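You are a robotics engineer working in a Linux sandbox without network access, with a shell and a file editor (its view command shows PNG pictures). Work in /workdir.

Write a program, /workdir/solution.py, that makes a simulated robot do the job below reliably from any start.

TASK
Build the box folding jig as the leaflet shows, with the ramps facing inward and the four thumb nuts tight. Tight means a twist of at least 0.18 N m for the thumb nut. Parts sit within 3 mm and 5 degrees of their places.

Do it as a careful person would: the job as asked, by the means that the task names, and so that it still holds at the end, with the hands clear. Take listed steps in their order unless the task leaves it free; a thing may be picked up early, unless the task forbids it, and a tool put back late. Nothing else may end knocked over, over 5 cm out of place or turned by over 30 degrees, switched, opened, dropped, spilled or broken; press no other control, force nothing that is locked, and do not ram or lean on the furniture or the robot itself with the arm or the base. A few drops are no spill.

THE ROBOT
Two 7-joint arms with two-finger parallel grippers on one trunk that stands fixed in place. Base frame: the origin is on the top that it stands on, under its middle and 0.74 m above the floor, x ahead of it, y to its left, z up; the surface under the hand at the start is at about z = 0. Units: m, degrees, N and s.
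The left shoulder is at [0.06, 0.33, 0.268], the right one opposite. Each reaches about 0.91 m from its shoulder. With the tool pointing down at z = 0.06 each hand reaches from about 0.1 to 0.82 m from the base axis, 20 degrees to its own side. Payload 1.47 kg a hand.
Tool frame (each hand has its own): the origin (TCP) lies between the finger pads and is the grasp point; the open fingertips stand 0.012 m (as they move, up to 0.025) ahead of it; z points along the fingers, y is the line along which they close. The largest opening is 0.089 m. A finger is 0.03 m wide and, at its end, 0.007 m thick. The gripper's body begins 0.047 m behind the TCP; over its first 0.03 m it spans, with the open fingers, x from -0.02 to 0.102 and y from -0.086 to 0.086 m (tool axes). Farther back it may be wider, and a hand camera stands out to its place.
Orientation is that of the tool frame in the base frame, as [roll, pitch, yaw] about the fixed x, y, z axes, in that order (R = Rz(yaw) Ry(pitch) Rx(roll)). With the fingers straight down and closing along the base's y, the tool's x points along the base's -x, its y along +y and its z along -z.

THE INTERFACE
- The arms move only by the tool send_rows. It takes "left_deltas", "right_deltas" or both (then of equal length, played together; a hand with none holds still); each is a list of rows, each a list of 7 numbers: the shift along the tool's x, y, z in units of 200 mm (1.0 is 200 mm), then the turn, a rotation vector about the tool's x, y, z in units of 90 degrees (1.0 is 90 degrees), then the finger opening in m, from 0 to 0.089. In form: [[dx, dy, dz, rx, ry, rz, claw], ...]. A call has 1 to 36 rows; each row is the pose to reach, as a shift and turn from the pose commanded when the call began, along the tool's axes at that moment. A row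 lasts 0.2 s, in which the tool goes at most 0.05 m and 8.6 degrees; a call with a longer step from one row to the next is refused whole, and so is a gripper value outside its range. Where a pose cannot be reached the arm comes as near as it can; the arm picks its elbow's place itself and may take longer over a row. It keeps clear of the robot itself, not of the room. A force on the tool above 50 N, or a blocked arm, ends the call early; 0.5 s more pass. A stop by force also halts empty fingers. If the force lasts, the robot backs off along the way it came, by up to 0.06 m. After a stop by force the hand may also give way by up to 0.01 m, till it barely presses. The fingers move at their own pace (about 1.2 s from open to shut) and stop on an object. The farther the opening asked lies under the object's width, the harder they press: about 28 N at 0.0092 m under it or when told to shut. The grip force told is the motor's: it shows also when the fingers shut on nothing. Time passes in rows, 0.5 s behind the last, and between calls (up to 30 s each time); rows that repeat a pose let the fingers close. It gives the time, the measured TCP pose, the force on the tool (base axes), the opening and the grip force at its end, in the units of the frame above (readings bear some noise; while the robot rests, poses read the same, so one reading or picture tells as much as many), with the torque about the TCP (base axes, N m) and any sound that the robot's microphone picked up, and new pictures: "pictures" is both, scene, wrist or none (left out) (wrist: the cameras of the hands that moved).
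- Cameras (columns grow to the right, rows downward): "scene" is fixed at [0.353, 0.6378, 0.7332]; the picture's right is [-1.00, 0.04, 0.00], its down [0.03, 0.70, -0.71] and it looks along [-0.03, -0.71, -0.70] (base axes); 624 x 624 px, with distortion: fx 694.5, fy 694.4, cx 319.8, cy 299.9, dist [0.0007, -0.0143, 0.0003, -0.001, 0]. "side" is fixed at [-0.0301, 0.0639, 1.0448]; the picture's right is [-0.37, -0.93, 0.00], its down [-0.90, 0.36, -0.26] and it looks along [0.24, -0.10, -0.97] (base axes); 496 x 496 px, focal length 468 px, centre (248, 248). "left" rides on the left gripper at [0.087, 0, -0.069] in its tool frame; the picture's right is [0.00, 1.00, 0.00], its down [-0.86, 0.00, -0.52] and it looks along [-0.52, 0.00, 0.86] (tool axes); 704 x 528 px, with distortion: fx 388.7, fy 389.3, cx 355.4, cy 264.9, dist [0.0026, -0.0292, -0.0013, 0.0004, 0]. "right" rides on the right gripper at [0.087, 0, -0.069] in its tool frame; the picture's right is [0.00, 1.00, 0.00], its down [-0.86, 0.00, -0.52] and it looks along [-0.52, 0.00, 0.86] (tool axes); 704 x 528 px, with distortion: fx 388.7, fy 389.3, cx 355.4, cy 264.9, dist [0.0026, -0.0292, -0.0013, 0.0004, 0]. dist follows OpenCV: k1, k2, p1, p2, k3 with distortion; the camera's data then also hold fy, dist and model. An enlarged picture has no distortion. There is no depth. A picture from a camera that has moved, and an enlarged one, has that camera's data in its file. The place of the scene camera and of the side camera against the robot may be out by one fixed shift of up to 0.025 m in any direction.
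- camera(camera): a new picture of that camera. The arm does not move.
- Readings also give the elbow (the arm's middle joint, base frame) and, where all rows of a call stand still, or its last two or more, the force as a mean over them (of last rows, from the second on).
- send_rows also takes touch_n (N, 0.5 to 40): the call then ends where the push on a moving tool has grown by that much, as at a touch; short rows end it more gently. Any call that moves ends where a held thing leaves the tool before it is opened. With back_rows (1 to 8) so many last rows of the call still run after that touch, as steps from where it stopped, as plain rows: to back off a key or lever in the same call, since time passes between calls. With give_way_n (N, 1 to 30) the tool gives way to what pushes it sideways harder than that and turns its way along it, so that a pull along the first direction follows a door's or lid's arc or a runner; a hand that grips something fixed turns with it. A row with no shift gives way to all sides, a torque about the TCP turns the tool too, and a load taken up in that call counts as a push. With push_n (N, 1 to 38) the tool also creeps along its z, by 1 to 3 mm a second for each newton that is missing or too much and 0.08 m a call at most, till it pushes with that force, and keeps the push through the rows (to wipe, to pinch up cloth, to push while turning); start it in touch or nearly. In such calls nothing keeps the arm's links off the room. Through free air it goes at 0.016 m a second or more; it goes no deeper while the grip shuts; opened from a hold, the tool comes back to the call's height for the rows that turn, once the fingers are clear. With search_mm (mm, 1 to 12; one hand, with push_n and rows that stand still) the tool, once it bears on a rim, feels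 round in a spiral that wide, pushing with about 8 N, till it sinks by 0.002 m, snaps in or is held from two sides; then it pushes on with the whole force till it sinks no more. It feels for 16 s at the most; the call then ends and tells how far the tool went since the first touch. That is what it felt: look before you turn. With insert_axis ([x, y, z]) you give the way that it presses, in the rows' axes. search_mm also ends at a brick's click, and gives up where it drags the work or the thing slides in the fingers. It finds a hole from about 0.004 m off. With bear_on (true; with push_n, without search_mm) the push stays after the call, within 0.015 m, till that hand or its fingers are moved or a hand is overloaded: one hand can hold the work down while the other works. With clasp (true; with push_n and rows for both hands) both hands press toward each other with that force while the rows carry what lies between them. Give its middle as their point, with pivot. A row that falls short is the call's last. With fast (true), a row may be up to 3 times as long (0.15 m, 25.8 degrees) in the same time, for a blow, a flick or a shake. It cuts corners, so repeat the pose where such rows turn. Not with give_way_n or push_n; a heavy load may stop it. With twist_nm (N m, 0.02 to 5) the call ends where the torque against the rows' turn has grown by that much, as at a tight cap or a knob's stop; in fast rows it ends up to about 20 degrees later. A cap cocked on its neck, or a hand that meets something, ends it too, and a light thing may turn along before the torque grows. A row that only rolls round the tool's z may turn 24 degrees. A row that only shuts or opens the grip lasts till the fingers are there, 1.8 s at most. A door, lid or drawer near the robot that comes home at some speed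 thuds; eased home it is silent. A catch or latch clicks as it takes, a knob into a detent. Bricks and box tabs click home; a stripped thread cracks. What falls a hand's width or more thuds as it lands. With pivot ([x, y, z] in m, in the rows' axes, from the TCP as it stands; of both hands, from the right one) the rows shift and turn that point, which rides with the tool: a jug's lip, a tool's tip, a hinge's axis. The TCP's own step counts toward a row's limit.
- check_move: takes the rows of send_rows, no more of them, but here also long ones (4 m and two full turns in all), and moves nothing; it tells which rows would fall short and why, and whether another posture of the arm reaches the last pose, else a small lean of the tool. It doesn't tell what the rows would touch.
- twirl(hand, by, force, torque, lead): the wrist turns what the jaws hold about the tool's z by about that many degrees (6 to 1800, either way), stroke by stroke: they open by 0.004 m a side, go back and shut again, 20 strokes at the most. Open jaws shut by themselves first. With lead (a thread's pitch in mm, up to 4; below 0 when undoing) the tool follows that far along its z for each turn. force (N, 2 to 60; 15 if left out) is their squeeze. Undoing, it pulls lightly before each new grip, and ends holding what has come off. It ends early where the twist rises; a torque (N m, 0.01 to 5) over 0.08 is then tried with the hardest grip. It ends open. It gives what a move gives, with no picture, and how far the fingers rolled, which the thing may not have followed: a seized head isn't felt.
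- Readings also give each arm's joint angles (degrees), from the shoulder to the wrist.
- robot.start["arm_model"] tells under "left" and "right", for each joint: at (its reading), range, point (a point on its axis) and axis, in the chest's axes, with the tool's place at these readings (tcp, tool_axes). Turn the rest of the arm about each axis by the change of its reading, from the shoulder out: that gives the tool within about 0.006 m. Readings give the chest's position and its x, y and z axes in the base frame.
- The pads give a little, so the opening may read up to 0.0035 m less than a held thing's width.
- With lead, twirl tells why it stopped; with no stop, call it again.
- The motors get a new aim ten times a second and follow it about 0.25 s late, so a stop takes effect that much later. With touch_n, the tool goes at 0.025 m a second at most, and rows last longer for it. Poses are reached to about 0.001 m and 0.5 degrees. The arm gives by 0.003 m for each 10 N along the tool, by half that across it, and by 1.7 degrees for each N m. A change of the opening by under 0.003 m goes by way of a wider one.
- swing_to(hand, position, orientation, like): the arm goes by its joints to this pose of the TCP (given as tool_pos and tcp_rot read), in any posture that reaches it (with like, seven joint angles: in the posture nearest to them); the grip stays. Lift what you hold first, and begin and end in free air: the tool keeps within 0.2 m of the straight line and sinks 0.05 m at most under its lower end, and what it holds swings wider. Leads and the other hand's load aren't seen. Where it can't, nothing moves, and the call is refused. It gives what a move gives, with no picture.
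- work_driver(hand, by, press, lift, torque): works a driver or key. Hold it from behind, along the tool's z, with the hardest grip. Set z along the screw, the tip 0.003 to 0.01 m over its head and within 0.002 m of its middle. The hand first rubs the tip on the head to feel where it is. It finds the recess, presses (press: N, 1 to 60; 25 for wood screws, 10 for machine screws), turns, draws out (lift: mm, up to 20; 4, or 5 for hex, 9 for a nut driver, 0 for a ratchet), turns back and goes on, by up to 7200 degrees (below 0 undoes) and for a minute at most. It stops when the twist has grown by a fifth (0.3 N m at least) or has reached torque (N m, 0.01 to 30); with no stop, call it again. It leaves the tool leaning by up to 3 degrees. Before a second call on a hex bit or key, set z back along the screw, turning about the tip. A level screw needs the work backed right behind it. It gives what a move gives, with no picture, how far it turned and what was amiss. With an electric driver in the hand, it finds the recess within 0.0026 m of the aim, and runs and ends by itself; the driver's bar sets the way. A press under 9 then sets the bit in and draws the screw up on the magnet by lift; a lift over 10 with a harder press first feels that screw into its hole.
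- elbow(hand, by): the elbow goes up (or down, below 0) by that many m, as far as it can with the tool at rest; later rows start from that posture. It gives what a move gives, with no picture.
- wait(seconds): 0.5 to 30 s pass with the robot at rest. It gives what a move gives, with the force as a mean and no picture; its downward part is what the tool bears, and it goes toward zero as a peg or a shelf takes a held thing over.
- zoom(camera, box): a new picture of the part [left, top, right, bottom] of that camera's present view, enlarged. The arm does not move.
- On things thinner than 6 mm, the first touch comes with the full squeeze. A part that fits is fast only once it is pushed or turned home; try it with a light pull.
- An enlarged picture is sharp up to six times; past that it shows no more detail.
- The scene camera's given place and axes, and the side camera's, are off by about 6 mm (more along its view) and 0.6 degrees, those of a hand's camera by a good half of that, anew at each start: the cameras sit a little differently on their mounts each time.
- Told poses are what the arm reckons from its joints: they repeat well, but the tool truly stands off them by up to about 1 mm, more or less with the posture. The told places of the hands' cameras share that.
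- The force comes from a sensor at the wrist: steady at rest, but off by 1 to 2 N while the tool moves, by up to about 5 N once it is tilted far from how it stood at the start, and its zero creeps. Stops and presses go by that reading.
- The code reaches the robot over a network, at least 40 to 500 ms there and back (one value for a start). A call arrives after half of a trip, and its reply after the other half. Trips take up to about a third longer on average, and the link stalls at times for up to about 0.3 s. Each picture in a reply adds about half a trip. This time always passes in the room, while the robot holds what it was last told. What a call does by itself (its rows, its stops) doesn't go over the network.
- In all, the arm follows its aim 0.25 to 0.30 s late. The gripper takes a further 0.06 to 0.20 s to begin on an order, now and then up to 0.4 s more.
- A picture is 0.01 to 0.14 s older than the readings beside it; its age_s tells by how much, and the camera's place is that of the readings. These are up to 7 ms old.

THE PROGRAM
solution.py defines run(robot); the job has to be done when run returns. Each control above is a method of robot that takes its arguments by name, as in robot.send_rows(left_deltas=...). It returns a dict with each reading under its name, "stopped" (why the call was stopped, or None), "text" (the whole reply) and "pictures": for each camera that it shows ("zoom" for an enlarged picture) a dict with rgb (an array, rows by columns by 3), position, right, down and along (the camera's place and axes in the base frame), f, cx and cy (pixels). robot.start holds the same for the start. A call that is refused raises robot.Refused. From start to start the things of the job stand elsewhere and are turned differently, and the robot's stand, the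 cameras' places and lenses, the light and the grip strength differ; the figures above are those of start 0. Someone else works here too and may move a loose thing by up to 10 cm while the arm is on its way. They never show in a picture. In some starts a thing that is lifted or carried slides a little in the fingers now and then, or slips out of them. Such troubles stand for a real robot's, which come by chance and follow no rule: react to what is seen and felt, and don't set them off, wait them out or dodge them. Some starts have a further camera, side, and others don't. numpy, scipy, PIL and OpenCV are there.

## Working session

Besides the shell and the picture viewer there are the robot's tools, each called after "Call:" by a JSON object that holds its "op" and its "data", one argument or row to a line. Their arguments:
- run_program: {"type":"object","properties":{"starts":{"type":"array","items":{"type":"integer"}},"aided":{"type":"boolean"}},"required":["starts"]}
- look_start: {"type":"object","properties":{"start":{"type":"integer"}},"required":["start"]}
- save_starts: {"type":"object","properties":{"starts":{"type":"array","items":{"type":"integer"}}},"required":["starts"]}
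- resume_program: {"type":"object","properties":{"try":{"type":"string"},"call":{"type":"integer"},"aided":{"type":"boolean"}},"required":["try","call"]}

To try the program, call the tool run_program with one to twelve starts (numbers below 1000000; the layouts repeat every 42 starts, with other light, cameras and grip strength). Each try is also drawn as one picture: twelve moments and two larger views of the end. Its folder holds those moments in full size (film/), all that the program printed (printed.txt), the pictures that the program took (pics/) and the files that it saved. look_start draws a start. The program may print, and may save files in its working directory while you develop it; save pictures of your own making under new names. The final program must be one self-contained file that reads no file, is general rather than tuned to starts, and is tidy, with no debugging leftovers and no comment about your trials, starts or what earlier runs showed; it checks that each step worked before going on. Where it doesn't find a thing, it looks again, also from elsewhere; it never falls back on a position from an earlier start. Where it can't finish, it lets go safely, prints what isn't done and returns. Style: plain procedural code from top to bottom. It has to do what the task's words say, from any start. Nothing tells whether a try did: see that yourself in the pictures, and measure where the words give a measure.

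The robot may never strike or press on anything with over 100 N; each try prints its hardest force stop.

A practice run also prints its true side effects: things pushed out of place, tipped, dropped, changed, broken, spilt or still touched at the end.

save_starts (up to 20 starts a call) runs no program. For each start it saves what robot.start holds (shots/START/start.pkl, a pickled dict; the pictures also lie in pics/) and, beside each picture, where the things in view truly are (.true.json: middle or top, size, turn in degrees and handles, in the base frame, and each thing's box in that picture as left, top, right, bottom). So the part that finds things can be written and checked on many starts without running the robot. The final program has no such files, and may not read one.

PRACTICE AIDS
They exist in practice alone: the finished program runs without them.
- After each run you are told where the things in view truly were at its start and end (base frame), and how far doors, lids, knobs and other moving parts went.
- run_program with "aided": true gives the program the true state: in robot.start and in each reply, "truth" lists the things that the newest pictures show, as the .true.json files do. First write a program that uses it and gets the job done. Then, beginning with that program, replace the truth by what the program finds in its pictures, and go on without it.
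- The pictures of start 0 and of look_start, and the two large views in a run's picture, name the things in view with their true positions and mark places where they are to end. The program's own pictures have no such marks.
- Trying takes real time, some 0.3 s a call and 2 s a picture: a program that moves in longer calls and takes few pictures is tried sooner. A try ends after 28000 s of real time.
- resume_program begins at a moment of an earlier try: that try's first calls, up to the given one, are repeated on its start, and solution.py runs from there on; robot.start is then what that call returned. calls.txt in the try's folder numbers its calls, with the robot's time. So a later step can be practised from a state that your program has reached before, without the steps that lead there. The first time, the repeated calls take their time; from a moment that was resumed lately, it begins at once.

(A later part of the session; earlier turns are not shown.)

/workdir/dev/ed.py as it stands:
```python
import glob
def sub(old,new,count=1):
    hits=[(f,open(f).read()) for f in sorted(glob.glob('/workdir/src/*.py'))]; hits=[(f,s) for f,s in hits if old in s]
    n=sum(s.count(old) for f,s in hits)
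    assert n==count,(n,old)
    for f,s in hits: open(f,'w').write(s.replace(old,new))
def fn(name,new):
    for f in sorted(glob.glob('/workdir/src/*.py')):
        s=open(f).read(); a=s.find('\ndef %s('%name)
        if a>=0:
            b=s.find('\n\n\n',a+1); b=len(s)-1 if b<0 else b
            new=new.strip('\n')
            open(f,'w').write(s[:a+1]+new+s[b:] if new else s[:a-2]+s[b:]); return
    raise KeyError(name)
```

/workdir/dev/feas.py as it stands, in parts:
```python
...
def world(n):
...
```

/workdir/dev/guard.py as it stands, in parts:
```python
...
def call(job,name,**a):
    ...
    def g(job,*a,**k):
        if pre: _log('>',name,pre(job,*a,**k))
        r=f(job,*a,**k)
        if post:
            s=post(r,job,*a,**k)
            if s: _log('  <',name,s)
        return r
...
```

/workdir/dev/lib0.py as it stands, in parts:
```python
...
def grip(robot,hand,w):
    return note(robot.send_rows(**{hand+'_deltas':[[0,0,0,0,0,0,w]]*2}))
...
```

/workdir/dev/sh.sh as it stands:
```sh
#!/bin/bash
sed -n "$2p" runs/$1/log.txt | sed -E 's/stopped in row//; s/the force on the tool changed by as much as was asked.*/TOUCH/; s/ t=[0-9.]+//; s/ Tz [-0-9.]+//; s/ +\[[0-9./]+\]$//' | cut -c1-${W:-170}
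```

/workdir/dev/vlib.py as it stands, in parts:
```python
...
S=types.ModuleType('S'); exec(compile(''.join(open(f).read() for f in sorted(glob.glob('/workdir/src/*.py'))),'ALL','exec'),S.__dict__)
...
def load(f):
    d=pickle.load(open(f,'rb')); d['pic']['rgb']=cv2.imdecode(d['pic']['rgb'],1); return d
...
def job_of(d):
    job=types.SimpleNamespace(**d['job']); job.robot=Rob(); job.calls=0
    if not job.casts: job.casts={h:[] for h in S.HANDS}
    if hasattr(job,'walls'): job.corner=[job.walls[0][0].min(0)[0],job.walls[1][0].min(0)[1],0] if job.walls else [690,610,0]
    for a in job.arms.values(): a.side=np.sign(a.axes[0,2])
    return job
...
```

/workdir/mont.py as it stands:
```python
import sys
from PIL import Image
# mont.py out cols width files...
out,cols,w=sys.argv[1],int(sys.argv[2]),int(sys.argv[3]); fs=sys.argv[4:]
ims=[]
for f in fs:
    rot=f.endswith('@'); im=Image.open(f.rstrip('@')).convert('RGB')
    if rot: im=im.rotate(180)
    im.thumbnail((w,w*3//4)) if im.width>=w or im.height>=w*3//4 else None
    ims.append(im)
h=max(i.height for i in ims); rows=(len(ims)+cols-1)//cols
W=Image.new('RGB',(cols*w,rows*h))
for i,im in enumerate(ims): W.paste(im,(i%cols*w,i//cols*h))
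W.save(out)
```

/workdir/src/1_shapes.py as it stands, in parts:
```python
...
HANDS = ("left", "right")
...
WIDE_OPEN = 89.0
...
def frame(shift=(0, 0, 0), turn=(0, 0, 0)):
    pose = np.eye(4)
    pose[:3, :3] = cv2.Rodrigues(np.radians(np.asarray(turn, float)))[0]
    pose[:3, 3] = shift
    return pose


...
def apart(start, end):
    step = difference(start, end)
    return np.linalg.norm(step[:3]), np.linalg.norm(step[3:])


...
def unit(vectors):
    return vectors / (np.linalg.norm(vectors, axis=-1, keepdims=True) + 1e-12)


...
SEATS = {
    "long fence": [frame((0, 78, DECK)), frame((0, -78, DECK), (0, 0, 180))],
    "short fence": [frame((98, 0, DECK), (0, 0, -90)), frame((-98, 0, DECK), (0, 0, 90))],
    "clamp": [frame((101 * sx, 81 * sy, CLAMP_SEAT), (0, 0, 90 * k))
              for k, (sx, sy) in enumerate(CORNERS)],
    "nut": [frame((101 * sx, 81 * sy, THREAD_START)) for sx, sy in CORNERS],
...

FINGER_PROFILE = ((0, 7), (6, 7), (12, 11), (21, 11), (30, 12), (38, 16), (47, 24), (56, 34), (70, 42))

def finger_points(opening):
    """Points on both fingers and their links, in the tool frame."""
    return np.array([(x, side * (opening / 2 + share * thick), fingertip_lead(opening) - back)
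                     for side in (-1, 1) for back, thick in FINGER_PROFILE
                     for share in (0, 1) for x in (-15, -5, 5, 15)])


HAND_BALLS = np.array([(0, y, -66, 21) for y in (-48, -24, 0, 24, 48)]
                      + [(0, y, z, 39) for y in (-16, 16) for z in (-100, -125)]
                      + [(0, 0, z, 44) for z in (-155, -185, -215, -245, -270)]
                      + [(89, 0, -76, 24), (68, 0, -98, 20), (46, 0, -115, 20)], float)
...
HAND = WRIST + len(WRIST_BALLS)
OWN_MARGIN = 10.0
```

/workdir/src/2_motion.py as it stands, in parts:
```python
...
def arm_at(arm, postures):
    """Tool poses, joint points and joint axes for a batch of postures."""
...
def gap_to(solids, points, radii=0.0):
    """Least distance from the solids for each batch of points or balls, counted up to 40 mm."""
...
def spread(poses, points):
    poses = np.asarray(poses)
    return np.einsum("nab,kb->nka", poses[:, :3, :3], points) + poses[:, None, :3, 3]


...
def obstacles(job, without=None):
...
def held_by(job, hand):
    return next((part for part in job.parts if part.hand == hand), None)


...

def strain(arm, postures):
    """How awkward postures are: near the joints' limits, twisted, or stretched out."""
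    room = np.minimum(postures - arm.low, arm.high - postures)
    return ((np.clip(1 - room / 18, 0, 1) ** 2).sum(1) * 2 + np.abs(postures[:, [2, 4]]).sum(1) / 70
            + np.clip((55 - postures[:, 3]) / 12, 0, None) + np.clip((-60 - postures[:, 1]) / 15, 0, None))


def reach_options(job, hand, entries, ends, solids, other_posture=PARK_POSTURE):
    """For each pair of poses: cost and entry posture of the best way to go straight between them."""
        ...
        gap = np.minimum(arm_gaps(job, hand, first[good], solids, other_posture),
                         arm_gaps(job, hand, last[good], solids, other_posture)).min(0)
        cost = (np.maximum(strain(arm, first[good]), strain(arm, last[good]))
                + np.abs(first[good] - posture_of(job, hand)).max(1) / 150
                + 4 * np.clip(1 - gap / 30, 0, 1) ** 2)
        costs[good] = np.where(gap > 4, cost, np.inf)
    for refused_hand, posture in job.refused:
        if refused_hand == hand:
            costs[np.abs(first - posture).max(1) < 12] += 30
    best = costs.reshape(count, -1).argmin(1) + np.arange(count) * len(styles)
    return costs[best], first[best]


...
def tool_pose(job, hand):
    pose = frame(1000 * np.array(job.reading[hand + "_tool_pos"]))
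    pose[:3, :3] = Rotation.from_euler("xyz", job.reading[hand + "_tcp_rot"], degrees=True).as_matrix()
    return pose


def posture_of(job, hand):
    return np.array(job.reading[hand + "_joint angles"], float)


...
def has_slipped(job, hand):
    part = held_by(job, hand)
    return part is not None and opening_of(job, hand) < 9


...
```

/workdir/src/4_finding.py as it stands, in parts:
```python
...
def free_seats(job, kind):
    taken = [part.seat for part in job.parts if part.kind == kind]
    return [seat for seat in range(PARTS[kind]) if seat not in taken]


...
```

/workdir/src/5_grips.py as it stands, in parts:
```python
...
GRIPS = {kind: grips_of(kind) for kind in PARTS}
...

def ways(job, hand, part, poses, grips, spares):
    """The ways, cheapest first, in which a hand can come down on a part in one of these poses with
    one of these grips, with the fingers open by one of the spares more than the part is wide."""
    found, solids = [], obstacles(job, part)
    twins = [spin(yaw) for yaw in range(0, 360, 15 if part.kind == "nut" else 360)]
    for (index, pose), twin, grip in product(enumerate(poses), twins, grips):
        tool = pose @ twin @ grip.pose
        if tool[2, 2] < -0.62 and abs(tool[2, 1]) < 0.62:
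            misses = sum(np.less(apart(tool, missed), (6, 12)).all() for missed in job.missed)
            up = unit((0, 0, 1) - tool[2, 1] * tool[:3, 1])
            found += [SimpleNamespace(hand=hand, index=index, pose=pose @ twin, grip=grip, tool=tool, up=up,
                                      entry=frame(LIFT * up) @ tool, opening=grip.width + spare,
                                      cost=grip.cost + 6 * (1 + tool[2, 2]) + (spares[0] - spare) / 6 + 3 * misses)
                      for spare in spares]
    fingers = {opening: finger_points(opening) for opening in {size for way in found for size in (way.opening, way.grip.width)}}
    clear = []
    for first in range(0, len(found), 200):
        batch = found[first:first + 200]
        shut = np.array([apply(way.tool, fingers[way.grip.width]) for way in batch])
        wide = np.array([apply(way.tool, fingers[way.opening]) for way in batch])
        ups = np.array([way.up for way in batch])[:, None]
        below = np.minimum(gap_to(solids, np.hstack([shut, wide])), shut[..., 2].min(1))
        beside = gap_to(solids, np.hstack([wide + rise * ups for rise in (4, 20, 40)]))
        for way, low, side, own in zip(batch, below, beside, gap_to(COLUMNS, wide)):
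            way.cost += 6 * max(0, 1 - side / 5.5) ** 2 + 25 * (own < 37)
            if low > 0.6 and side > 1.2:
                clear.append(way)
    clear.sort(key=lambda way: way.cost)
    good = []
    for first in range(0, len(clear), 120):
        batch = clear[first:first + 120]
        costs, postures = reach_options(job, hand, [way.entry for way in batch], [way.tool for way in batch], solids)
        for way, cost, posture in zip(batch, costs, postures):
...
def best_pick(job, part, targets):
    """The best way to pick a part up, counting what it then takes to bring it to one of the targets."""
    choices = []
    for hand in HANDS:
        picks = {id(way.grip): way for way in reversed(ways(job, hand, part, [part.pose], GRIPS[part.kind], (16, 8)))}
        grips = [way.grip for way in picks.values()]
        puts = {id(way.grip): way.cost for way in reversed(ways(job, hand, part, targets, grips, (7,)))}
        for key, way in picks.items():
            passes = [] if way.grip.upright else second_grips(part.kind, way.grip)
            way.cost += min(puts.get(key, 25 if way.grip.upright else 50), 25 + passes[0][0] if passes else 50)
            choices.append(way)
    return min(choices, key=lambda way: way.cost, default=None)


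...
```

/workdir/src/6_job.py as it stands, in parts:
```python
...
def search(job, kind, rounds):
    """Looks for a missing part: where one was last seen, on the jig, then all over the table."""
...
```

```bash
cd /workdir && cat > dev/ev.sh <<'E'
#!/bin/bash
for r in "$@"; do echo "== ${r#runs/} $(grep -oE "SLIPPED|SLID|GONE|STUCK|NOT SEATED|NOTRAVEL|SEARCH|FAILED|CRASH|REFUSED|BUDGET|SQUARED|first touch|> put_aside|> hand_over" $r/log.txt | sort | uniq -c | awk '{printf "%s%s:%s ",$2,$3,$1}') $(grep END $r/log.txt)"; done
E
f(){ sed -E 's/ t=[0-9.]+//; s/ F \[[^]]*\]//; s/ Tz [-0-9.]+//; s/ +\[[0-9./]+\]$//' | cut -c1-$1; }
sed -n '455,467p' runs/021_start3/log.txt | f 330;  sed -n '714,720p' runs/021_start3/log.txt | f 130; echo; sed -n '160,164p;176,180p' runs/021_start6/log.txt | f 130; echo; sed -n '345,352p' runs/021_start113/log.txt | f 250;  sed -n '353,360p' runs/021_start25/log.txt | f 250
```

```text
#291 camera right
  < hold q0.87 [ 0.7 -0.  -0.5] 0.7
> fit_in_place nu[ 257.5 -372.1   78. ] y150 t1 in r
#292 swing l [498.2, 304.7, 289.7] [-174.7, 2.5, -19.3] w 42.0 q [-5, -7, 11, 114, -5, 74, -13] off 0
#293 swing l [286.2, 518.3, 369.2] [-179.8, 0.3, 27.5] w 42.0 q [-40, -35, 0, 125, 0, 90, -12] off 0
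#294 swing r [402.3, -336.9, 142.4] [-174.9, -24.4, -13.8] w 29.3 q [-79, -28, 56, 149, -120, -37, 126] off 0
#295 swing r [510.9, -283.9, 218.8] [-175.1, -43.8, -4.7] w 29.3 q [-60, -21, 48, 142, -104, -23, 110] off 0
#296 REFUSED swing_to [ 618.  -196.3  321.3] [-25.  -8.  32. 130. -69.   3.  75.] it found no way there; nothing moved
  < travel NOTRAVEL right [ 46.  20.   1. 103.  -0.  57.   8.]
#297 camera right
  < hold q0.87 [-0.8  0.8  0.6] 0.3
> fit_in_place nu[ 524.8 -284.1  204.1] y175 t44 in r
#298 REFUSED swing_to [ 633.2 -147.7  310.3] [ -7.  -0.  25. 122. -52.  17.  81.] it found no way there; nothing moved
#397 camera right
  < hold q0.86 [ 0.  0. -0.] 0.1
> fit_in_place nu[ 524.8 -284.2  204.2] y175 t44 in r
#398 swing r [531.9, -242.2, 249.7] [162.3, -48.5, 23.9] w 29.3 q [-44, -21, 41, 143, -94, -13, 86] off 2
#399 swing r [535.7, -206.8, 272.0] [142.2, -42.3, 48.1] w 29.3 q [-30, -23, 35, 146, -76, -4, 56] off 1
#400 swing r [524.2, -176.2, 279.8] [133.1, -30.2, 62.9] w 29.3 q [-15, -23, 29, 147, -66, 5, 32] off 0
#401 swing r [497.9, -148.7, 272.1] [132.6, -15.1, 73.7] w 29.3 q [1, -23, 22, 148, -54, 15, 6] off 1

  < hold q0.77 [ 0.2 -0.7  0.2] 0.9
> fit_in_place sh[186.4 373.8  97.3] y-55 t8 in l
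#108 swing l [315.4, 364.7, 133.3] [156.1, -6.5, 115.6] w 30.0 q [23, -19, -1, 158, 140, -36, -11] off 0
#109 swing l [421.2, 310.6, 165.2] [143.5, -1.3, 99.0] w 30.0 q [28, -16, 0, 154, 117, -25, 1] off 0
#110 REFUSED swing_to [488.7  89.8 212.2] [ 38.  -9.   1. 146.  71.  -3.  27.] it found no way there; nothing moved
#115 camera left
  < hold q0.81 [ 0.  -0.1 -0.1] 0.0
> fit_in_place sh[432.  332.6 145.9] y-91 t39 in l
#116 swing l [440.4, 121.0, 176.7] [157.2, -23.5, 54.5] w 30.0 q [39, 7, 11, 124, 133, -40, -46] off 0
#117 swing l [322.9, -69.3, 137.7] [-179.9, -15.7, 0.1] w 30.0 q [53, 30, 19, 94, 150, -55, -95] off 1

  < look_again cl[407.6 -55.5  14. ] y34 t0
#229 send_ r [410.0, -41.8, 102.8] [-179.8, 0.1, 169.2] w 56.4
#230 send_ r [409.7, -41.7, 40.8] [-179.8, 0.0, 169.2] w 56.0  !["stopped in row 15 (right hand): the force on the tool changed by as much as was asked; the commanded pose now lies on the row's line, as far along as the tool got"]
#231 send_ r [410.5, -41.3, 112.1] [-179.8, 0.1, 169.2] w 56.4
#232 camera right
  < locate cl loose q0.87 [-0.2  0.   1.   0.1 -0.4  0. ]
  < look_again cl[407.5 -55.6  14. ] y34 t0
  < pick_up FAILED
  < look_again cl[ 185.2 -369.9    6. ] y-84 t0
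#221 send_ r [170.9, -386.7, 96.9] [-179.9, 0.0, 5.6] w 39.6
#222 send_ r [170.3, -386.3, 85.8] [-179.9, 0.0, 5.6] w 39.6  !["right hand out of reach, approached as far as the arm can: row 3 (row 3: the arm would meet the robot's body; short by 0.004 m and 0.0 degrees)"]
#223 send_ r [170.7, -386.6, 135.9] [-179.9, 0.0, 5.6] w 39.6  !["right hand out of reach, approached as far as the arm can: row 4 (row 4: the arm would meet the robot's body; short by 0.02 m and 0.0 degrees)"]
#224 camera right
  < locate cl loose q0.84 [ 0.1  0.7  2.1  0.3 -0.3  0.2]
  < look_again cl[ 185.6 -370.     6. ] y-84 t0
  < pick_up FAILED
```

```bash
cd /workdir && cat > dev/refus2.py <<'E'
import sys,re; sys.path.insert(0,'/workdir/dev')
from vlib import *
R=[];Q=[]
for fo in sys.argv[1:]:
    arms=job_of(load(sorted(glob.glob(fo+'/v*.pkl'))[0])).arms; held=None; last={}; cam=None
    for l in open(fo+'/log.txt'):
        if ' camera ' in l: cam=l.split()[2]
        if '< hold q' in l: held=cam
        if re.search('> pick_up|> tighten|SLIPPED|> inspect',l): held=None
        m=re.match(r'#\d+ swing (.) .* q (\[.*?\])',l)
        if ' send_ ' in l: last.pop(l.split()[2],None)
        q=None
        if m: h=m.group(1); q=np.array(eval(m.group(2)),float); ok=1
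        elif 'REFUSED' in l and held: h=held[0]; q=np.array(re.findall(r'\[(.*?)\]',l)[1].split(),float); ok=0
        if q is not None:
            if held and held[0]==h and h in last:
                T=S.arm_at(arms[held],np.linspace(last[h],q,21))[0]; g=T[:,2,:3]; ang=lambda a,b:np.degrees(np.arccos(np.clip(a@b,-1,1)))
                p=T[:,:3,3]; bow=np.linalg.norm(p-np.linspace(p[0],p[-1],21),axis=1).max()
                R.append((ok,ang(g,g[0]).max(),ang(g[-1],g[0]),ang(g[0],[0,0,-1]),ang(g[-1],[0,0,-1]),S.apart(T[0],T[-1])[1],S.apart(T[0],T[-1])[0],np.abs(q-last[h]).max(),last[h][5],q[5],bow))
            if ok: last[h]=q
R=np.array(R); np.set_printoptions(precision=0)
print('ok maxg endg tilt0 tilt1 rot dist dq j6a j6b bow')
B=np.unique((R[R[:,0]==0]/1).round(),axis=0); print(B[np.linspace(0,len(B)-1,22).astype(int)])
A=R[(R[:,0]==1)]; print(len(A)); print(A[np.argsort(-A[:,1])[:6]]); A=A[(np.minimum(A[:,8],A[:,9])<28)&(np.maximum(A[:,8],A[:,9])>-10)]; print(A[np.argsort(-A[:,7])[:20]])
E
python3 dev/refus2.py runs/021_* runs/019* runs/020* runs/016*
```

```text
ok maxg endg tilt0 tilt1 rot dist dq j6a j6b bow
[[  0.   9.   7.  37.  39.  58. 318.  66. -25.   7.  57.]
 [  0.  11.   4.  44.  48.   6. 229.  63. -23.  14.  52.]
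 [  0.  11.   9.  44.  48.  17. 229.  63. -23.  14.  52.]
 [  0.  13.   5.  44.  50.   6. 203.  52. -23.  17.  55.]
 [  0.  13.  13.  44.  48.  23. 229.  64. -23.  14.  52.]
 [  0.  15.  13.  44.  49.  17. 200.  59. -23.  17.  56.]
 [  0.  17.  17.  55.  40.  17. 113.  40.  -8. -35.  18.]
 [  0.  19.  19.  44.  55.  21. 138.  31. -23.  -4.  12.]
 [  0.  20.  20.  44.  48.  24. 221.  62. -23.  14.  51.]
 [  0.  21.  21.  44.  54.  24.  96.  38. -23.  -4.  10.]
 [  0.  21.  21.  55.  41.  24. 106.  47.  -8. -35.  19.]
 [  0.  23.  19.  35.  53.  19. 291.  65. -29.  23.  66.]
 [  0.  23.  23.  44.  57.  27. 149.  45. -23.  -3.  13.]
 [  0.  24.  18.  35.  53.  21. 291.  66. -29.  24.  68.]
 [  0.  24.  23.  43.  59.  40.  93.  71. -31.  19.  56.]
 [  0.  25.  20.  35.  54.  39. 242.  68. -29.  26.  66.]
 [  0.  26.  26.  33.  47.  66. 222.  62. -18.  25.  47.]
 [  0.  26.  26.  44.  57.  32. 148.  26. -23.  -3.  13.]
 [  0.  27.  27.  35.  61.  27. 234.  31. -29.  -0.  15.]
 [  0.  28.  28.  35.  62.  31. 242.  35. -29.   2.  18.]
 [  0.  28.  28.  35.  63.  31. 250.  34. -29.   2.  18.]
 [  0.  29.  29.  35.  61.  35. 234.  37. -29.  -0.  18.]]
201
[[  1.  38.  38.  53.  57.  43.  69.  20.  -1.  -8.   4.]
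 [  1.  37.  37.  57.  65.  43.  78.  36.  -8. -13.   7.]
 [  1.  37.  37.  65.  70.  43.  80.  39. -13. -19.   9.]
 [  1.  35.  35.  70.  70.  43. 103.  31. -19. -25.   8.]
 [  1.  33.  33.  33.   0.  50. 303.  39. 109.  90.  32.]
 [  1.  32.  32.  70.  63.  43. 104.  29. -25. -31.   7.]]
[[  1.  20.  20.  33.  43.  21.  82.  40. -18.  -2.   9.]
 [  1.  16.  16.  38.  53.  24.  54.  40.  24.  -1.  18.]
 [  1.  19.  19.  40.  25.  22.  68.  38.  14.  30.   9.]
 [  1.  17.  17.  43.  40.  19.  39.  38.  -2.  14.   9.]
 [  1.  37.  37.  57.  65.  43.  78.  36.  -8. -13.   7.]
 [  1.  19.  19.  39.  55.  21.  74.  36.  16.  -8.  17.]
 [  1.  16.  16.  53.  56.  17.  48.  34. -19.  -7.   5.]
 [  1.  21.  21.  37.  19.  28.  85.  33.  20.  33.   5.]
 [  1.  19.  19.  50.  37.  22.  45.  33.   7.  20.   5.]
 [  1.  16.  16.  50.  50.  16.  61.  31.  -7.   2.   4.]
 [  1.  17.  17.  56.  50.  18.  27.  31.  -7.   7.   6.]
 [  1.  13.  13.  55.  52.  16.  37.  31.  -8. -21.   5.]
 [  1.  25.  25.  17.  41.  82. 411.  30.  37.  14.  63.]
 [  1.  15.  15.  51.  54.  17.  37.  30. -13.  -4.   3.]
 [  1.  16.  16.  47.  39.  16.  51.  30.  12.  21.   3.]
 [  1.  18.  18.  45.  26.  38. 249.  29.  18.  35.  21.]
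 [  1.  17.  17.  45.  50.  17.  74.  29. -17.  -7.   4.]
 [  1.  17.  17.  39.  29.  19.  52.  29.  21.  30.   3.]
 [  1.  11.  11.  39.  50.  41. 270.  28. -19.   0.  31.]
 [  1.   6.   6.  50.  45.  40. 274.  28.   0.  18.  26.]]
```

```bash
cd /workdir && cat dev/refus.py | head -30; python3 dev/refus.py runs/021_start58 runs/021_start39 2>&1 | cut -c1-150 | head -40
```

```text
import sys,re; sys.path.insert(0,'/workdir/dev'); from vlib import *
def events(folder):
    d=load(sorted(glob.glob(folder+'/v*.pkl'))[0]); job=job_of(d); q={h:S.posture_of(job,h) for h in S.HANDS}; w={h:89 for h in S.HANDS}
    for l in open(folder+'/log.txt'):
        m=re.match(r'#(\d+) (swing|send_|twirl) (\w) t=\S+ (\[.*?\]) (\[.*?\]).* w (\S+)',l)
        if m:
            h='left' if m[3]=='l' else 'right'; w[h]=float(m[6])
            if m[2]=='swing': n=np.array(eval(re.search(r'q (\[.*?\])',l)[1]),float); yield job,int(m[1]),h,q[h],n,q[S.OTHER[h]],w[h],'STOP' if 'stopped' in l else 'ok'; q[h]=n
            else:
                T=S.frame(eval(m[4])); T[:3,:3]=S.Rotation.from_euler('xyz',eval(m[5]),degrees=True).as_matrix(); q[h]=S.solve_arm(job.arms[h],[T],[q[h]],20)[0][0]
        m=re.match(r'#(\d+) REFUSED swing_to \[(.*?)\] \[(.*?)\]',l)
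        if m:
            p=np.array(m[2].split(),float); n=np.array(m[3].split(),float); h=min(S.HANDS,key=lambda h:np.linalg.norm(S.arm_at(job.arms[h],n)[0][0,:3,3]-p))
            yield job,int(m[1]),h,q[h],n,q[S.OTHER[h]],w[h],'REF'

def which(A,ra,B,rb):
    D=np.linalg.norm(A[:,:,None]-B[:,None],axis=3)-ra[:,None]-rb; k=np.unravel_index(D.argmin(),D.shape); return [int(D.min()),*map(int,k)]
def gaps(job,h,a,b,o,w):
    P=np.linspace(a,b,21); C,r=S.arm_balls(job.arms[h],P); O,_=S.arm_balls(job.arms[S.OTHER[h]],o); T=S.arm_at(job.arms[h],P)[0]
    F=S.spread(T,S.finger_points(w)); z=np.zeros(F.shape[1])
    return T,dict(other=which(C,r,O,r),fo=which(F,z,O,r),own=which(C[:,S.WRIST:],r[S.WRIST:],C[:,:S.ELBOW-1],r[:S.ELBOW-1]),fs=which(F,z,C[:,:S.ELBOW-1],r[:S.ELBOW-1]),trunk=[int(S.gap_to(S.TRUNK[:3],C[:,3:],r[3:]+150).min()+150)])
if __name__=='__main__':
  seen=set(); oks=[]
  for f in sys.argv[1:]:
    for job,c,h,a,b,o,w,res in events(f):
        T,g=gaps(job,h,a,b,o,w); key=(h,tuple((b/14).round()))
        if res=='ok': oks.append(g)
        elif key not in seen and not(f.endswith('11_start1') and 275<c<450):
            seen.add(key); print(f[-2:],c,res,h[0],a.astype(int).tolist(),b.astype(int).tolist(),T[-1,:3,3].astype(int).tolist(),'w%d'%w,{k:v for k,v in g.items() if v[0]<60})
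  for k in g: print(k,sorted(x[k] for x in oks)[:8])
58 169 REF l [17, -10, -1, 143, 0, 46, -30] [79, 16, 2, 120, -1, 44, 22] [139, -164, 95] w64 {'other': [19, 20, 30, 5], 'trunk': [58]}
58 187 REF l [33, 6, 5, 124, 0, 48, 85] [35, 24, 49, 119, -25, 47, 39] [136, -167, 95] w64 {'other': [16, 20, 30, 5]}
58 189 REF l [36, -11, 8, 126, 2, 64, 89] [18, 41, 71, 117, -47, 58, 53] [135, -163, 93] w64 {'other': [17, 20, 30, 5]}
58 222 REF l [51, -13, 3, 146, 0, 46, 9] [84, 16, -3, 120, 1, 44, -159] [137, -164, 96] w64 {'other': [18, 20, 30, 5], 'trunk': [36]}
58 223 REF l [51, -13, 3, 146, 0, 46, 9] [38, 23, 46, 119, -23, 47, -143] [134, -166, 94] w64 {'other': [14, 20, 30, 5], 'trunk': [35]}
58 226 REF l [32, 15, 41, 116, -28, 76, -57] [15, 51, 79, 116, -57, 66, -121] [128, -164, 96] w64 {'other': [11, 17, 31, 5], 'trunk': [31]}
58 227 REF l [32, 15, 41, 116, -28, 76, -57] [120, 21, -40, 119, 19, 46, -172] [129, -168, 96] w64 {'other': [11, 20, 30, 5], 'trunk': [22]}
39 311 REF r [30, 1, 5, 127, 0, 50, 18] [-8, -41, -1, 173, 3, 78, 5] [157, -331, 100] w45 {'own': [50, 20, 11, 2], 'fs': [24, 20, 72, 0]}
39 313 REF r [20, -24, -10, 150, -9, 66, 22] [24, -49, -38, 172, -18, 81, 27] [161, -329, 102] w45 {'own': [52, 20, 11, 2], 'fs': [27, 20, 76, 0]}
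39 314 REF r [20, -24, -10, 150, -9, 66, 22] [1, -46, -22, 174, -6, 79, 22] [155, -332, 102] w45 {'own': [43, 20, 11, 2], 'fs': [17, 20, 76, 0]}
39 319 REF l [7, 15, 22, 90, -6, 84, 34] [51, 65, 45, 55, -11, 77, 80] [158, -329, 96] w45 {'other': [47, 20, 24, 4], 'fo': [30, 20, 72, 0]}
39 320 REF l [7, 15, 22, 90, -6, 84, 34] [69, 57, 6, 55, 24, 79, 66] [156, -328, 99] w45 {'other': [40, 20, 17, 4], 'fo': [29, 20, 72, 0]}
39 321 REF l [7, 15, 22, 90, -6, 84, 34] [46, 71, 61, 55, -27, 80, 87] [153, -326, 98] w45 {'other': [41, 20, 24, 4], 'fo': [25, 20, 72, 0]}
39 322 REF r [-40, -35, 0, 125, 0, 90, 22] [-33, -49, 39, 172, 22, 83, -22] [155, -328, 99] w45 {'own': [44, 20, 0, 5], 'fs': [28, 20, 72, 0]}
39 328 REF r [78, 18, -94, 135, -165, -78, 166] [66, 18, -82, 153, -162, -57, 160] [155, -329, 100] w45 {'own': [48, 20, 11, 2], 'fs': [22, 20, 72, 0]
39 329 REF r [78, 18, -94, 135, -165, -78, 166] [77, 47, -95, 155, -146, -67, 125] [159, -332, 101] w45 {'own': [55, 20, 11, 2], 'fs': [33, 20, 0, 0]}
39 334 REF r [120, 55, -118, 160, -13, 48, 11] [129, 65, -121, 170, 36, 94, -39] [154, -328, 99] w45 {'own': [46, 20, 1, 3], 'fs': [27, 20, 72, 0], 't
39 341 REF r [-76, 49, 104, 137, 153, -86, -127] [-77, 48, 95, 155, 146, -68, -123] [157, -328, 103] w45 {'own': [22, 20, 13, 4], 'fs': [31, 20, 72, 0
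39 349 REF r [4, 0, -48, 148, -121, -19, 135] [54, 13, -87, 156, -159, -56, 171] [155, -330, 100] w45 {'own': [35, 20, 11, 2], 'fs': [12, 20, 76, 0]}
39 351 REF r [-23, -26, -5, 160, -46, 34, 61] [-48, -51, 36, 172, 26, 87, -11] [156, -332, 106] w45 {'own': [44, 20, 11, 2], 'fs': [19, 20, 76, 0]}
39 354 REF r [-10, -13, -23, 158, -112, -10, -48] [-1, -1, -37, 157, -167, -53, -168] [154, -332, 104] w37 {'own': [21, 20, 8, 2], 'fs': [11, 20, 132,
39 359 REF r [8, -4, 13, 157, 97, -43, 114] [1, -1, 37, 157, 167, -53, 168] [155, -327, 104] w45 {'own': [21, 20, 4, 2], 'fs': [10, 20, 60, 1]}
39 360 REF r [8, -4, 13, 157, 97, -43, 114] [35, -22, -40, 162, 171, -49, -144] [154, -332, 104] w45 {'own': [17, 20, 11, 2], 'fs': [18, 20, 76, 0]}
39 362 REF r [11, -34, 9, 154, 45, 35, 133] [16, -63, 5, 152, -6, 112, 151] [150, -328, 276] w45 {'own': [29, 20, 8, 3], 'fs': [-12, 20, 79, 3]}
39 363 REF r [11, -34, 9, 154, 45, 35, 133] [-35, -65, 20, 150, 8, 114, 153] [152, -330, 276] w45 {'own': [27, 19, 18, 3], 'fs': [-13, 20, 79, 4]}
39 364 REF r [11, -34, 9, 154, 45, 35, 133] [-16, -63, -5, 152, 7, 112, -151] [151, -328, 277] w45 {'own': [28, 20, 4, 3], 'fs': [-11, 20, 7, 3]}
other [[18, 0, 17, 17], [21, 0, 17, 17], [21, 20, 17, 16], [33, 0, 32, 4], [35, 20, 33, 4], [37, 5, 32, 22], [38, 0, 28, 4], [38, 20, 27, 4]]
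fo [[32, 0, 28, 4], [32, 20, 28, 4], [33, 20, 76, 18], [48, 0, 23, 22], [54, 20, 79, 18], [56, 0, 4, 22], [82, 20, 140, 1], [86, 0, 68, 4]]
own [[30, 0, 18, 3], [30, 20, 18, 3], [36, 0, 3, 3], [38, 20, 3, 3], [44, 9, 0, 5], [57, 0, 11, 5], [57, 20, 11, 5], [65, 0, 13, 3]]
fs [[-1, 17, 7, 3], [19, 0, 3, 3], [57, 0, 32, 4], [57, 20, 32, 4], [72, 0, 76, 3], [72, 20, 76, 3], [81, 20, 76, 2], [96, 20, 142, 2]]
trunk [[15], [15], [40], [40], [41], [43], [44], [45]]
[-172. -113. -172.    0. -172.  -92. -172.] [172. 115. 172. 178. 172. 175. 172.] 9 14 18
```

```bash
cd /workdir && cat > /tmp/e.py <<'E'
import sys; sys.path.insert(0,'dev')
from ed import *
sub('OWN_MARGIN = 10.0','OWN_MARGIN = 20.0')
sub('((0, 7), (6, 7), (12, 11),','((0, 7), (6, 7), (9, 11),')
fn('strain','''
def strain(arm, postures):
    """How awkward postures are: near the joints' limits, twisted, stretched out or bent backward."""
    room = np.minimum(postures - arm.low, arm.high - postures)
    return ((np.clip(1 - room / 18, 0, 1) ** 2).sum(1) * 2 + np.abs(postures[:, [2, 4]]).sum(1) / 70
            + np.clip((55 - postures[:, 3]) / 12, 0, None) + np.clip((-60 - postures[:, 1]) / 15, 0, None)
            + 4 * (postures[:, 5] < 10))
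''')
fn('swing','''
def swing(job, hand, posture, pose=None, halvings=3):
    """Swings an arm to a posture; with a load, a swing that is refused is tried in shorter ones."""
    pose = arm_at(job.arms[hand], posture)[0][0] if pose is None else pose
    try:
        reply = call(job, "swing_to", hand=hand, position=(pose[:3, 3] / 1000).tolist(), like=posture.tolist(),
                     orientation=Rotation.from_matrix(pose[:3, :3]).as_euler("xyz", degrees=True).tolist())
    except job.robot.Refused:
        return bool(halvings and held_by(job, hand)
                    and swing(job, hand, (posture_of(job, hand) + posture) / 2, None, halvings - 1)
                    and swing(job, hand, posture, pose, halvings - 1))
    arrived = not reply["stopped"] and apart(pose, tool_pose(job, hand))[0] < 4
    job.aim[hand] = pose if arrived else tool_pose(job, hand)
    return arrived and not has_slipped(job, hand)
''')
sub('''            costs[np.abs(first - posture).max(1) < 12] += 30
''','''            wrists = spread([arm_at(arm, posture)[0][0], *entries], [(0, 0, 0), (0, 0, -200)])
            costs += 5 * (np.abs(wrists[1:] - wrists[0]).max((1, 2)) < 25).repeat(len(styles))
            costs += 25 * (np.abs(first - posture).max(1) < 12)
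''')
sub('''            up = unit((0, 0, 1) - tool[2, 1] * tool[:3, 1])
''','''            up = -tool[:3, 2] if is_cramped(pose) else unit((0, 0, 1) - tool[2, 1] * tool[:3, 1])
''')
sub('(spares[0] - spare) / 6','abs(spares[0] - spare) / 6')
sub('25 * (own < 37)','25 * (own < 36)')
sub('''def ways(job''','''def is_cramped(pose):
    """Close to an arm's column, a hand comes in on a slant and may have to straddle the column."""
    return np.hypot(pose[0, 3] - 60, abs(pose[1, 3]) - 330) < 135


def ways(job''')
sub('''    choices = []
    for hand in HANDS:
        picks = {id(way.grip): way for way in reversed(ways(job, hand, part, [part.pose], GRIPS[part.kind], (16, 8)))}
''','''    choices, spares = [], (16, 8, 45, 59) if is_cramped(part.pose) else (16, 8)
    for hand in HANDS:
        picks = {id(way.grip): way for way in reversed(ways(job, hand, part, [part.pose], GRIPS[part.kind], spares))}
''')
sub('opening=grip.width + spare,','opening=min(grip.width + spare, WIDE_OPEN),')
E
python3 /tmp/e.py; (python3 dev/feas.py "range(0,21)" > /tmp/f1.txt & python3 dev/feas.py "range(21,42)" > /tmp/f2.txt; wait); cat /tmp/f1.txt /tmp/f2.txt | python3 -c "
import sys,re
for l in sys.stdin:
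    h=l.split()[:3]; it=[x for x in ' '.join(l.split()[3:]).split(';') if 'NO' in x or (re.search(r' c(\d+)',x) and int(re.search(r' c(\d+)',x)[1])>19 and 't90' not in x)]
    if it: print(*h,';'.join(it))
"
```

```text
Still running in the background as job /tmp/bash_jobs.1000/5929e6ed4350 (pid 6143).
```

```bash
cat /tmp/bash_jobs.1000/5929e6ed4350/stdout /tmp/bash_jobs.1000/5929e6ed4350/stderr | cut -c1-260
```

```text
0 12 31s cl [ 164 -290] t0 r c34 g6 indirect
4 12 35s cl [ 134 -447] t0 r c33 g6 indirect; cl [ 252 -416] t0 r c31 g4 indirect
5 12 32s cl [113 -70] t0 l c32 g3 indirect
7 12 24s cl [ 507 -139] t14 r c29 g3 indirect; cl [ 162 -204] t0 l c32 g4 indirect
9 12 29s  cl [ 509 -236] t13 r c29 g3 indirect
10 12 25s  cl [ 106 -197] t0 r c33 g6 indirect
11 12 32s cl [ 181 -362] t0 r c42 g8 indirect
12 12 21s cl [ 439 -361] t0 r c29 g3 indirect
13 12 31s NOPICK short fence [ 97 -27 22] t0; NOPICK short fence [ 97 -27 22] t0
14 12 41s  cl [ 579 -345] t0 r c29 g3 indirect
16 12 27s  cl [ 147 -158] t0 l c30 g3 indirect; cl [131 6] t0 l c30 g3 indirect
17 12 39s cl [ 84 -492] t0 r c34 g6 indirect
18 12 38s  cl [ 212 -346] t12 r c33 g6 indirect
19 12 44s cl [ 156 -511] t0 r c31 g4 indirect
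22 12 23s cl [ 640 -123] t0 r c31 g4 indirect
23 12 45s cl [ 172 -396] t0 r c34 g6 indirect
24 12 35s cl [118 -66] t0 l c32 g4 indirect
25 12 42s  cl [ 186 -370] t0 r c39 g8 indirect
27 12 34s cl [ 207 -394] t10 r c33 g6 indirect
31 12 30s cl [ 95 -469] t0 r c33 g6 indirect
32 12 21s cl [149 -2] t0 r c29 g3 indirect
34 12 34s sh [158 13] t9 r c26 g6 ; cl [ 199 -463] t0 r c32 g6 indirect
39 12 48s  cl [ 262 -356] t0 r c32 g4 indirect; nu [ 153 -328] t0 l c24 g5
40 12 29s  cl [ 575 -131] t0 l c29 g3 indirect
```

```bash
cd /workdir && python3 - <<'E'
import sys; sys.path.insert(0,'dev')
from ed import *
sub('''def is_cramped(pose):
    """Close to an arm's column, a hand comes in on a slant and may have to straddle the column."""
    return np.hypot(pose[0, 3] - 60, abs(pose[1, 3]) - 330) < 135''','''def is_cramped(part):
    """For a part close to an arm's column, a hand comes in on a slant and may have to straddle the column."""
    return not part.hand and part.seat is None and np.hypot(part.pose[0, 3] - 60, abs(part.pose[1, 3]) - 330) < 135''')
sub('is_cramped(pose)','is_cramped(part)'); sub('is_cramped(part.pose)','is_cramped(part)')
E
cat > /tmp/t.py <<'E'
import sys; sys.path.insert(0,'/workdir/dev'); from feas import *
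job=world(13); p=[p for p in job.parts if p.kind=='short fence' and p.pose[0,3]<110][0]
for q in job.parts:
    if q.kind=='long fence': q.seat=S.free_seats(job,q.kind)[0]; q.pose=S.SEATS[q.kind][q.seat]
ag=S.arm_gaps
def ag2(job,h,P,so,o):
    g=ag(job,h,P,so,o); k=np.argsort(-g.min(0))[:2]; print(h,len(P),g[:,k].T.round().tolist(),P[k[0]].round(),S.arm_at(job.arms[h],P[k[0]])[0][0][:3,2:].T.round(2).tolist()); return g
S.arm_gaps=ag2
for h in S.HANDS: print(len(S.ways(job,h,p,[p.pose],S.GRIPS[p.kind],(16,8))))
E
python3 /tmp/t.py; ls runs | grep start13; grep -h -A6 "> pick_up sh\[ *9" runs/*start13/log.txt | cut -c1-150 | head -12
```

```text
left 22 [[-2.0, 137.0, 206.0, -53.0], [-2.0, 137.0, 206.0, -53.0]] [152.  68. -80. 101.  33. 103. 124.] [[0.26, 0.66, -0.71], [85.6, -55.22, 111.05]]
left 22 [[3.0, 67.0, 202.0, -16.0], [3.0, 67.0, 202.0, -16.0]] [150.  73. -74. 102.  39.  97. 125.] [[0.26, 0.66, -0.71], [85.6, -55.22, 41.05]]
0
right 20 [[32.0, 78.0, -36.0, 279.0], [32.0, 78.0, -36.0, 279.0]] [  67.  -43.   14.  178. -129.   -0.  -37.] [[0.26, 0.66, -0.71], [85.6, -55.22, 111.05]]
right 20 [[15.0, 8.0, -16.0, 281.0], [15.0, 8.0, -16.0, 281.0]] [  90.  -17.    1.  177. -145.   28.  -16.] [[0.26, 0.66, -0.71], [85.6, -55.22, 41.05]]
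0
015_start13
018_start13
019_start13
```

```bash
cd /workdir && cat > /tmp/t.py <<'E'
import sys; sys.path.insert(0,'/workdir/dev'); from feas import *
job=world(13); p=[p for p in job.parts if p.kind=='short fence' and p.pose[0,3]<110][0]
for q in job.parts:
    if q.kind=='long fence': q.seat=S.free_seats(job,q.kind)[0]; q.pose=S.SEATS[q.kind][q.seat]
so=S.obstacles(job,p)
for g in S.GRIPS[p.kind]:
    T=p.pose@g.pose
    if not g.upright or g.cost-0>8: continue
    for up in ((0,0,1),-T[:3,2]):
        Ts=[S.frame(np.multiply(up,r))@T for r in (0,20,40,70)]
        f=S.gap_to(S.TRUNK,S.spread(Ts,S.finger_points(38))); b=S.gap_to(S.TRUNK,S.spread(Ts,S.HAND_BALLS[:,:3]),S.HAND_BALLS[:,3])
        if min(f[0],b[0])>-3: print(T[:3,3].round(),T[:3,2].round(1),T[:3,0].round(1),f.round(),b.round(),[S.reach_options(job,h,Ts[3:],Ts[:1],so)[0].round(1)[0].item() for h in S.HANDS])
E
python3 /tmp/t.py; grep -h -A6 "> pick_up sh" runs/015_start13/log.txt | cut -c1-150 | head -12; python3 mont.py /tmp/o.png 2 600 shots/13/pics/*scene.png shots/13/pics/*left.png
```

```text
[ 86. -55.  41.] [ 0.3  0.7 -0.7] [-0.3 -0.7 -0.7] [ 7.  9.  4. -3.] [15. 15. 22. 32.] [inf, inf]
[ 86. -55.  41.] [ 0.3  0.7 -0.7] [-0.3 -0.7 -0.7] [ 7. 16. 22. 35.] [15.  8.  9.  9.] [inf, inf]
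[ 87. -53.  42.] [ 0.2  0.5 -0.9] [-0.3 -0.8 -0.5] [ 3.  6.  0. -6.] [ 2. 13. 16. 26.] [inf, inf]
[ 87. -53.  42.] [ 0.2  0.5 -0.9] [-0.3 -0.8 -0.5] [ 3.  9. 14. 24.] [ 2. 10. 28. 40.] [inf, inf]
[ 87. -53.  55.] [ 0.2  0.5 -0.9] [-0.3 -0.8 -0.5] [ 5.  4. -4. -0.] [ 6. 16. 19. 26.] [inf, 9.9]
[ 87. -53.  55.] [ 0.2  0.5 -0.9] [-0.3 -0.8 -0.5] [ 5.  9. 10. 24.] [ 6. 23. 35. 40.] [inf, inf]
[ 88. -50.  41.] [ 0.1  0.2 -1. ] [-0.4 -0.9 -0.3] [-3. -3. -2. -6.] [-2. -1.  9.  9.] [inf, inf]
[ 88. -50.  41.] [ 0.1  0.2 -1. ] [-0.4 -0.9 -0.3] [-3.  1.  6. 10.] [-2.  4. 10. 26.] [inf, inf]
[ 88. -50.  41.] [ 0.1  0.2 -1. ] [0.4 0.9 0.3] [-3. -3. -2. -6.] [-2. -1.  9.  9.] [inf, inf]
[ 88. -50.  41.] [ 0.1  0.2 -1. ] [0.4 0.9 0.3] [-3.  1.  6. 10.] [-2.  4. 10. 26.] [inf, inf]
[ 87. -53.  42.] [ 0.2  0.5 -0.9] [0.3 0.8 0.5] [ 3.  6.  0. -6.] [ 2. 13. 16. 26.] [inf, inf]
[ 87. -53.  42.] [ 0.2  0.5 -0.9] [0.3 0.8 0.5] [ 3.  9. 14. 24.] [ 2. 10. 28. 40.] [inf, inf]
[ 87. -53.  55.] [ 0.2  0.5 -0.9] [0.3 0.8 0.5] [ 5.  4. -4. -0.] [ 6. 16. 19. 26.] [inf, 10.0]
[ 87. -53.  55.] [ 0.2  0.5 -0.9] [0.3 0.8 0.5] [ 5.  9. 10. 24.] [ 6. 23. 35. 40.] [inf, inf]
[ 86. -55.  41.] [ 0.3  0.7 -0.7] [0.3 0.7 0.7] [ 7.  9.  4. -3.] [15. 15. 22. 32.] [inf, inf]
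[ 86. -55.  41.] [ 0.3  0.7 -0.7] [0.3 0.7 0.7] [ 7. 16. 22. 35.] [15.  8.  9.  9.] [inf, inf]
[108.   1.  41.] [-0.3 -0.7 -0.7] [ 0.3  0.7 -0.7] [11. -3. -4. -1.] [ 6.  6.  6. 25.] [inf, inf]
[108.   1.  41.] [-0.3 -0.7 -0.7] [ 0.3  0.7 -0.7] [11.  8. 11. 16.] [ 6. 18. 31. 40.] [inf, inf]
[107.  -1.  42.] [-0.2 -0.5 -0.9] [ 0.3  0.8 -0.5] [ 3. -7. -5. -3.] [-3. -3.  6. 36.] [inf, inf]
[107.  -1.  42.] [-0.2 -0.5 -0.9] [ 0.3  0.8 -0.5] [ 3. -2.  4. 10.] [-3.  1.  9. 27.] [inf, inf]
[107.  -1.  42.] [-0.2 -0.5 -0.9] [-0.3 -0.8  0.5] [ 3. -7. -5. -3.] [-3. -3.  6. 36.] [inf, inf]
[107.  -1.  42.] [-0.2 -0.5 -0.9] [-0.3 -0.8  0.5] [ 3. -2.  4. 10.] [-3.  1.  9. 27.] [inf, inf]
[108.   1.  41.] [-0.3 -0.7 -0.7] [-0.3 -0.7  0.7] [11. -3. -4. -1.] [ 6.  6.  6. 25.] [inf, 4.6]
[108.   1.  41.] [-0.3 -0.7 -0.7] [-0.3 -0.7  0.7] [11.  8. 11. 16.] [ 6. 18. 31. 40.] [inf, inf]
```

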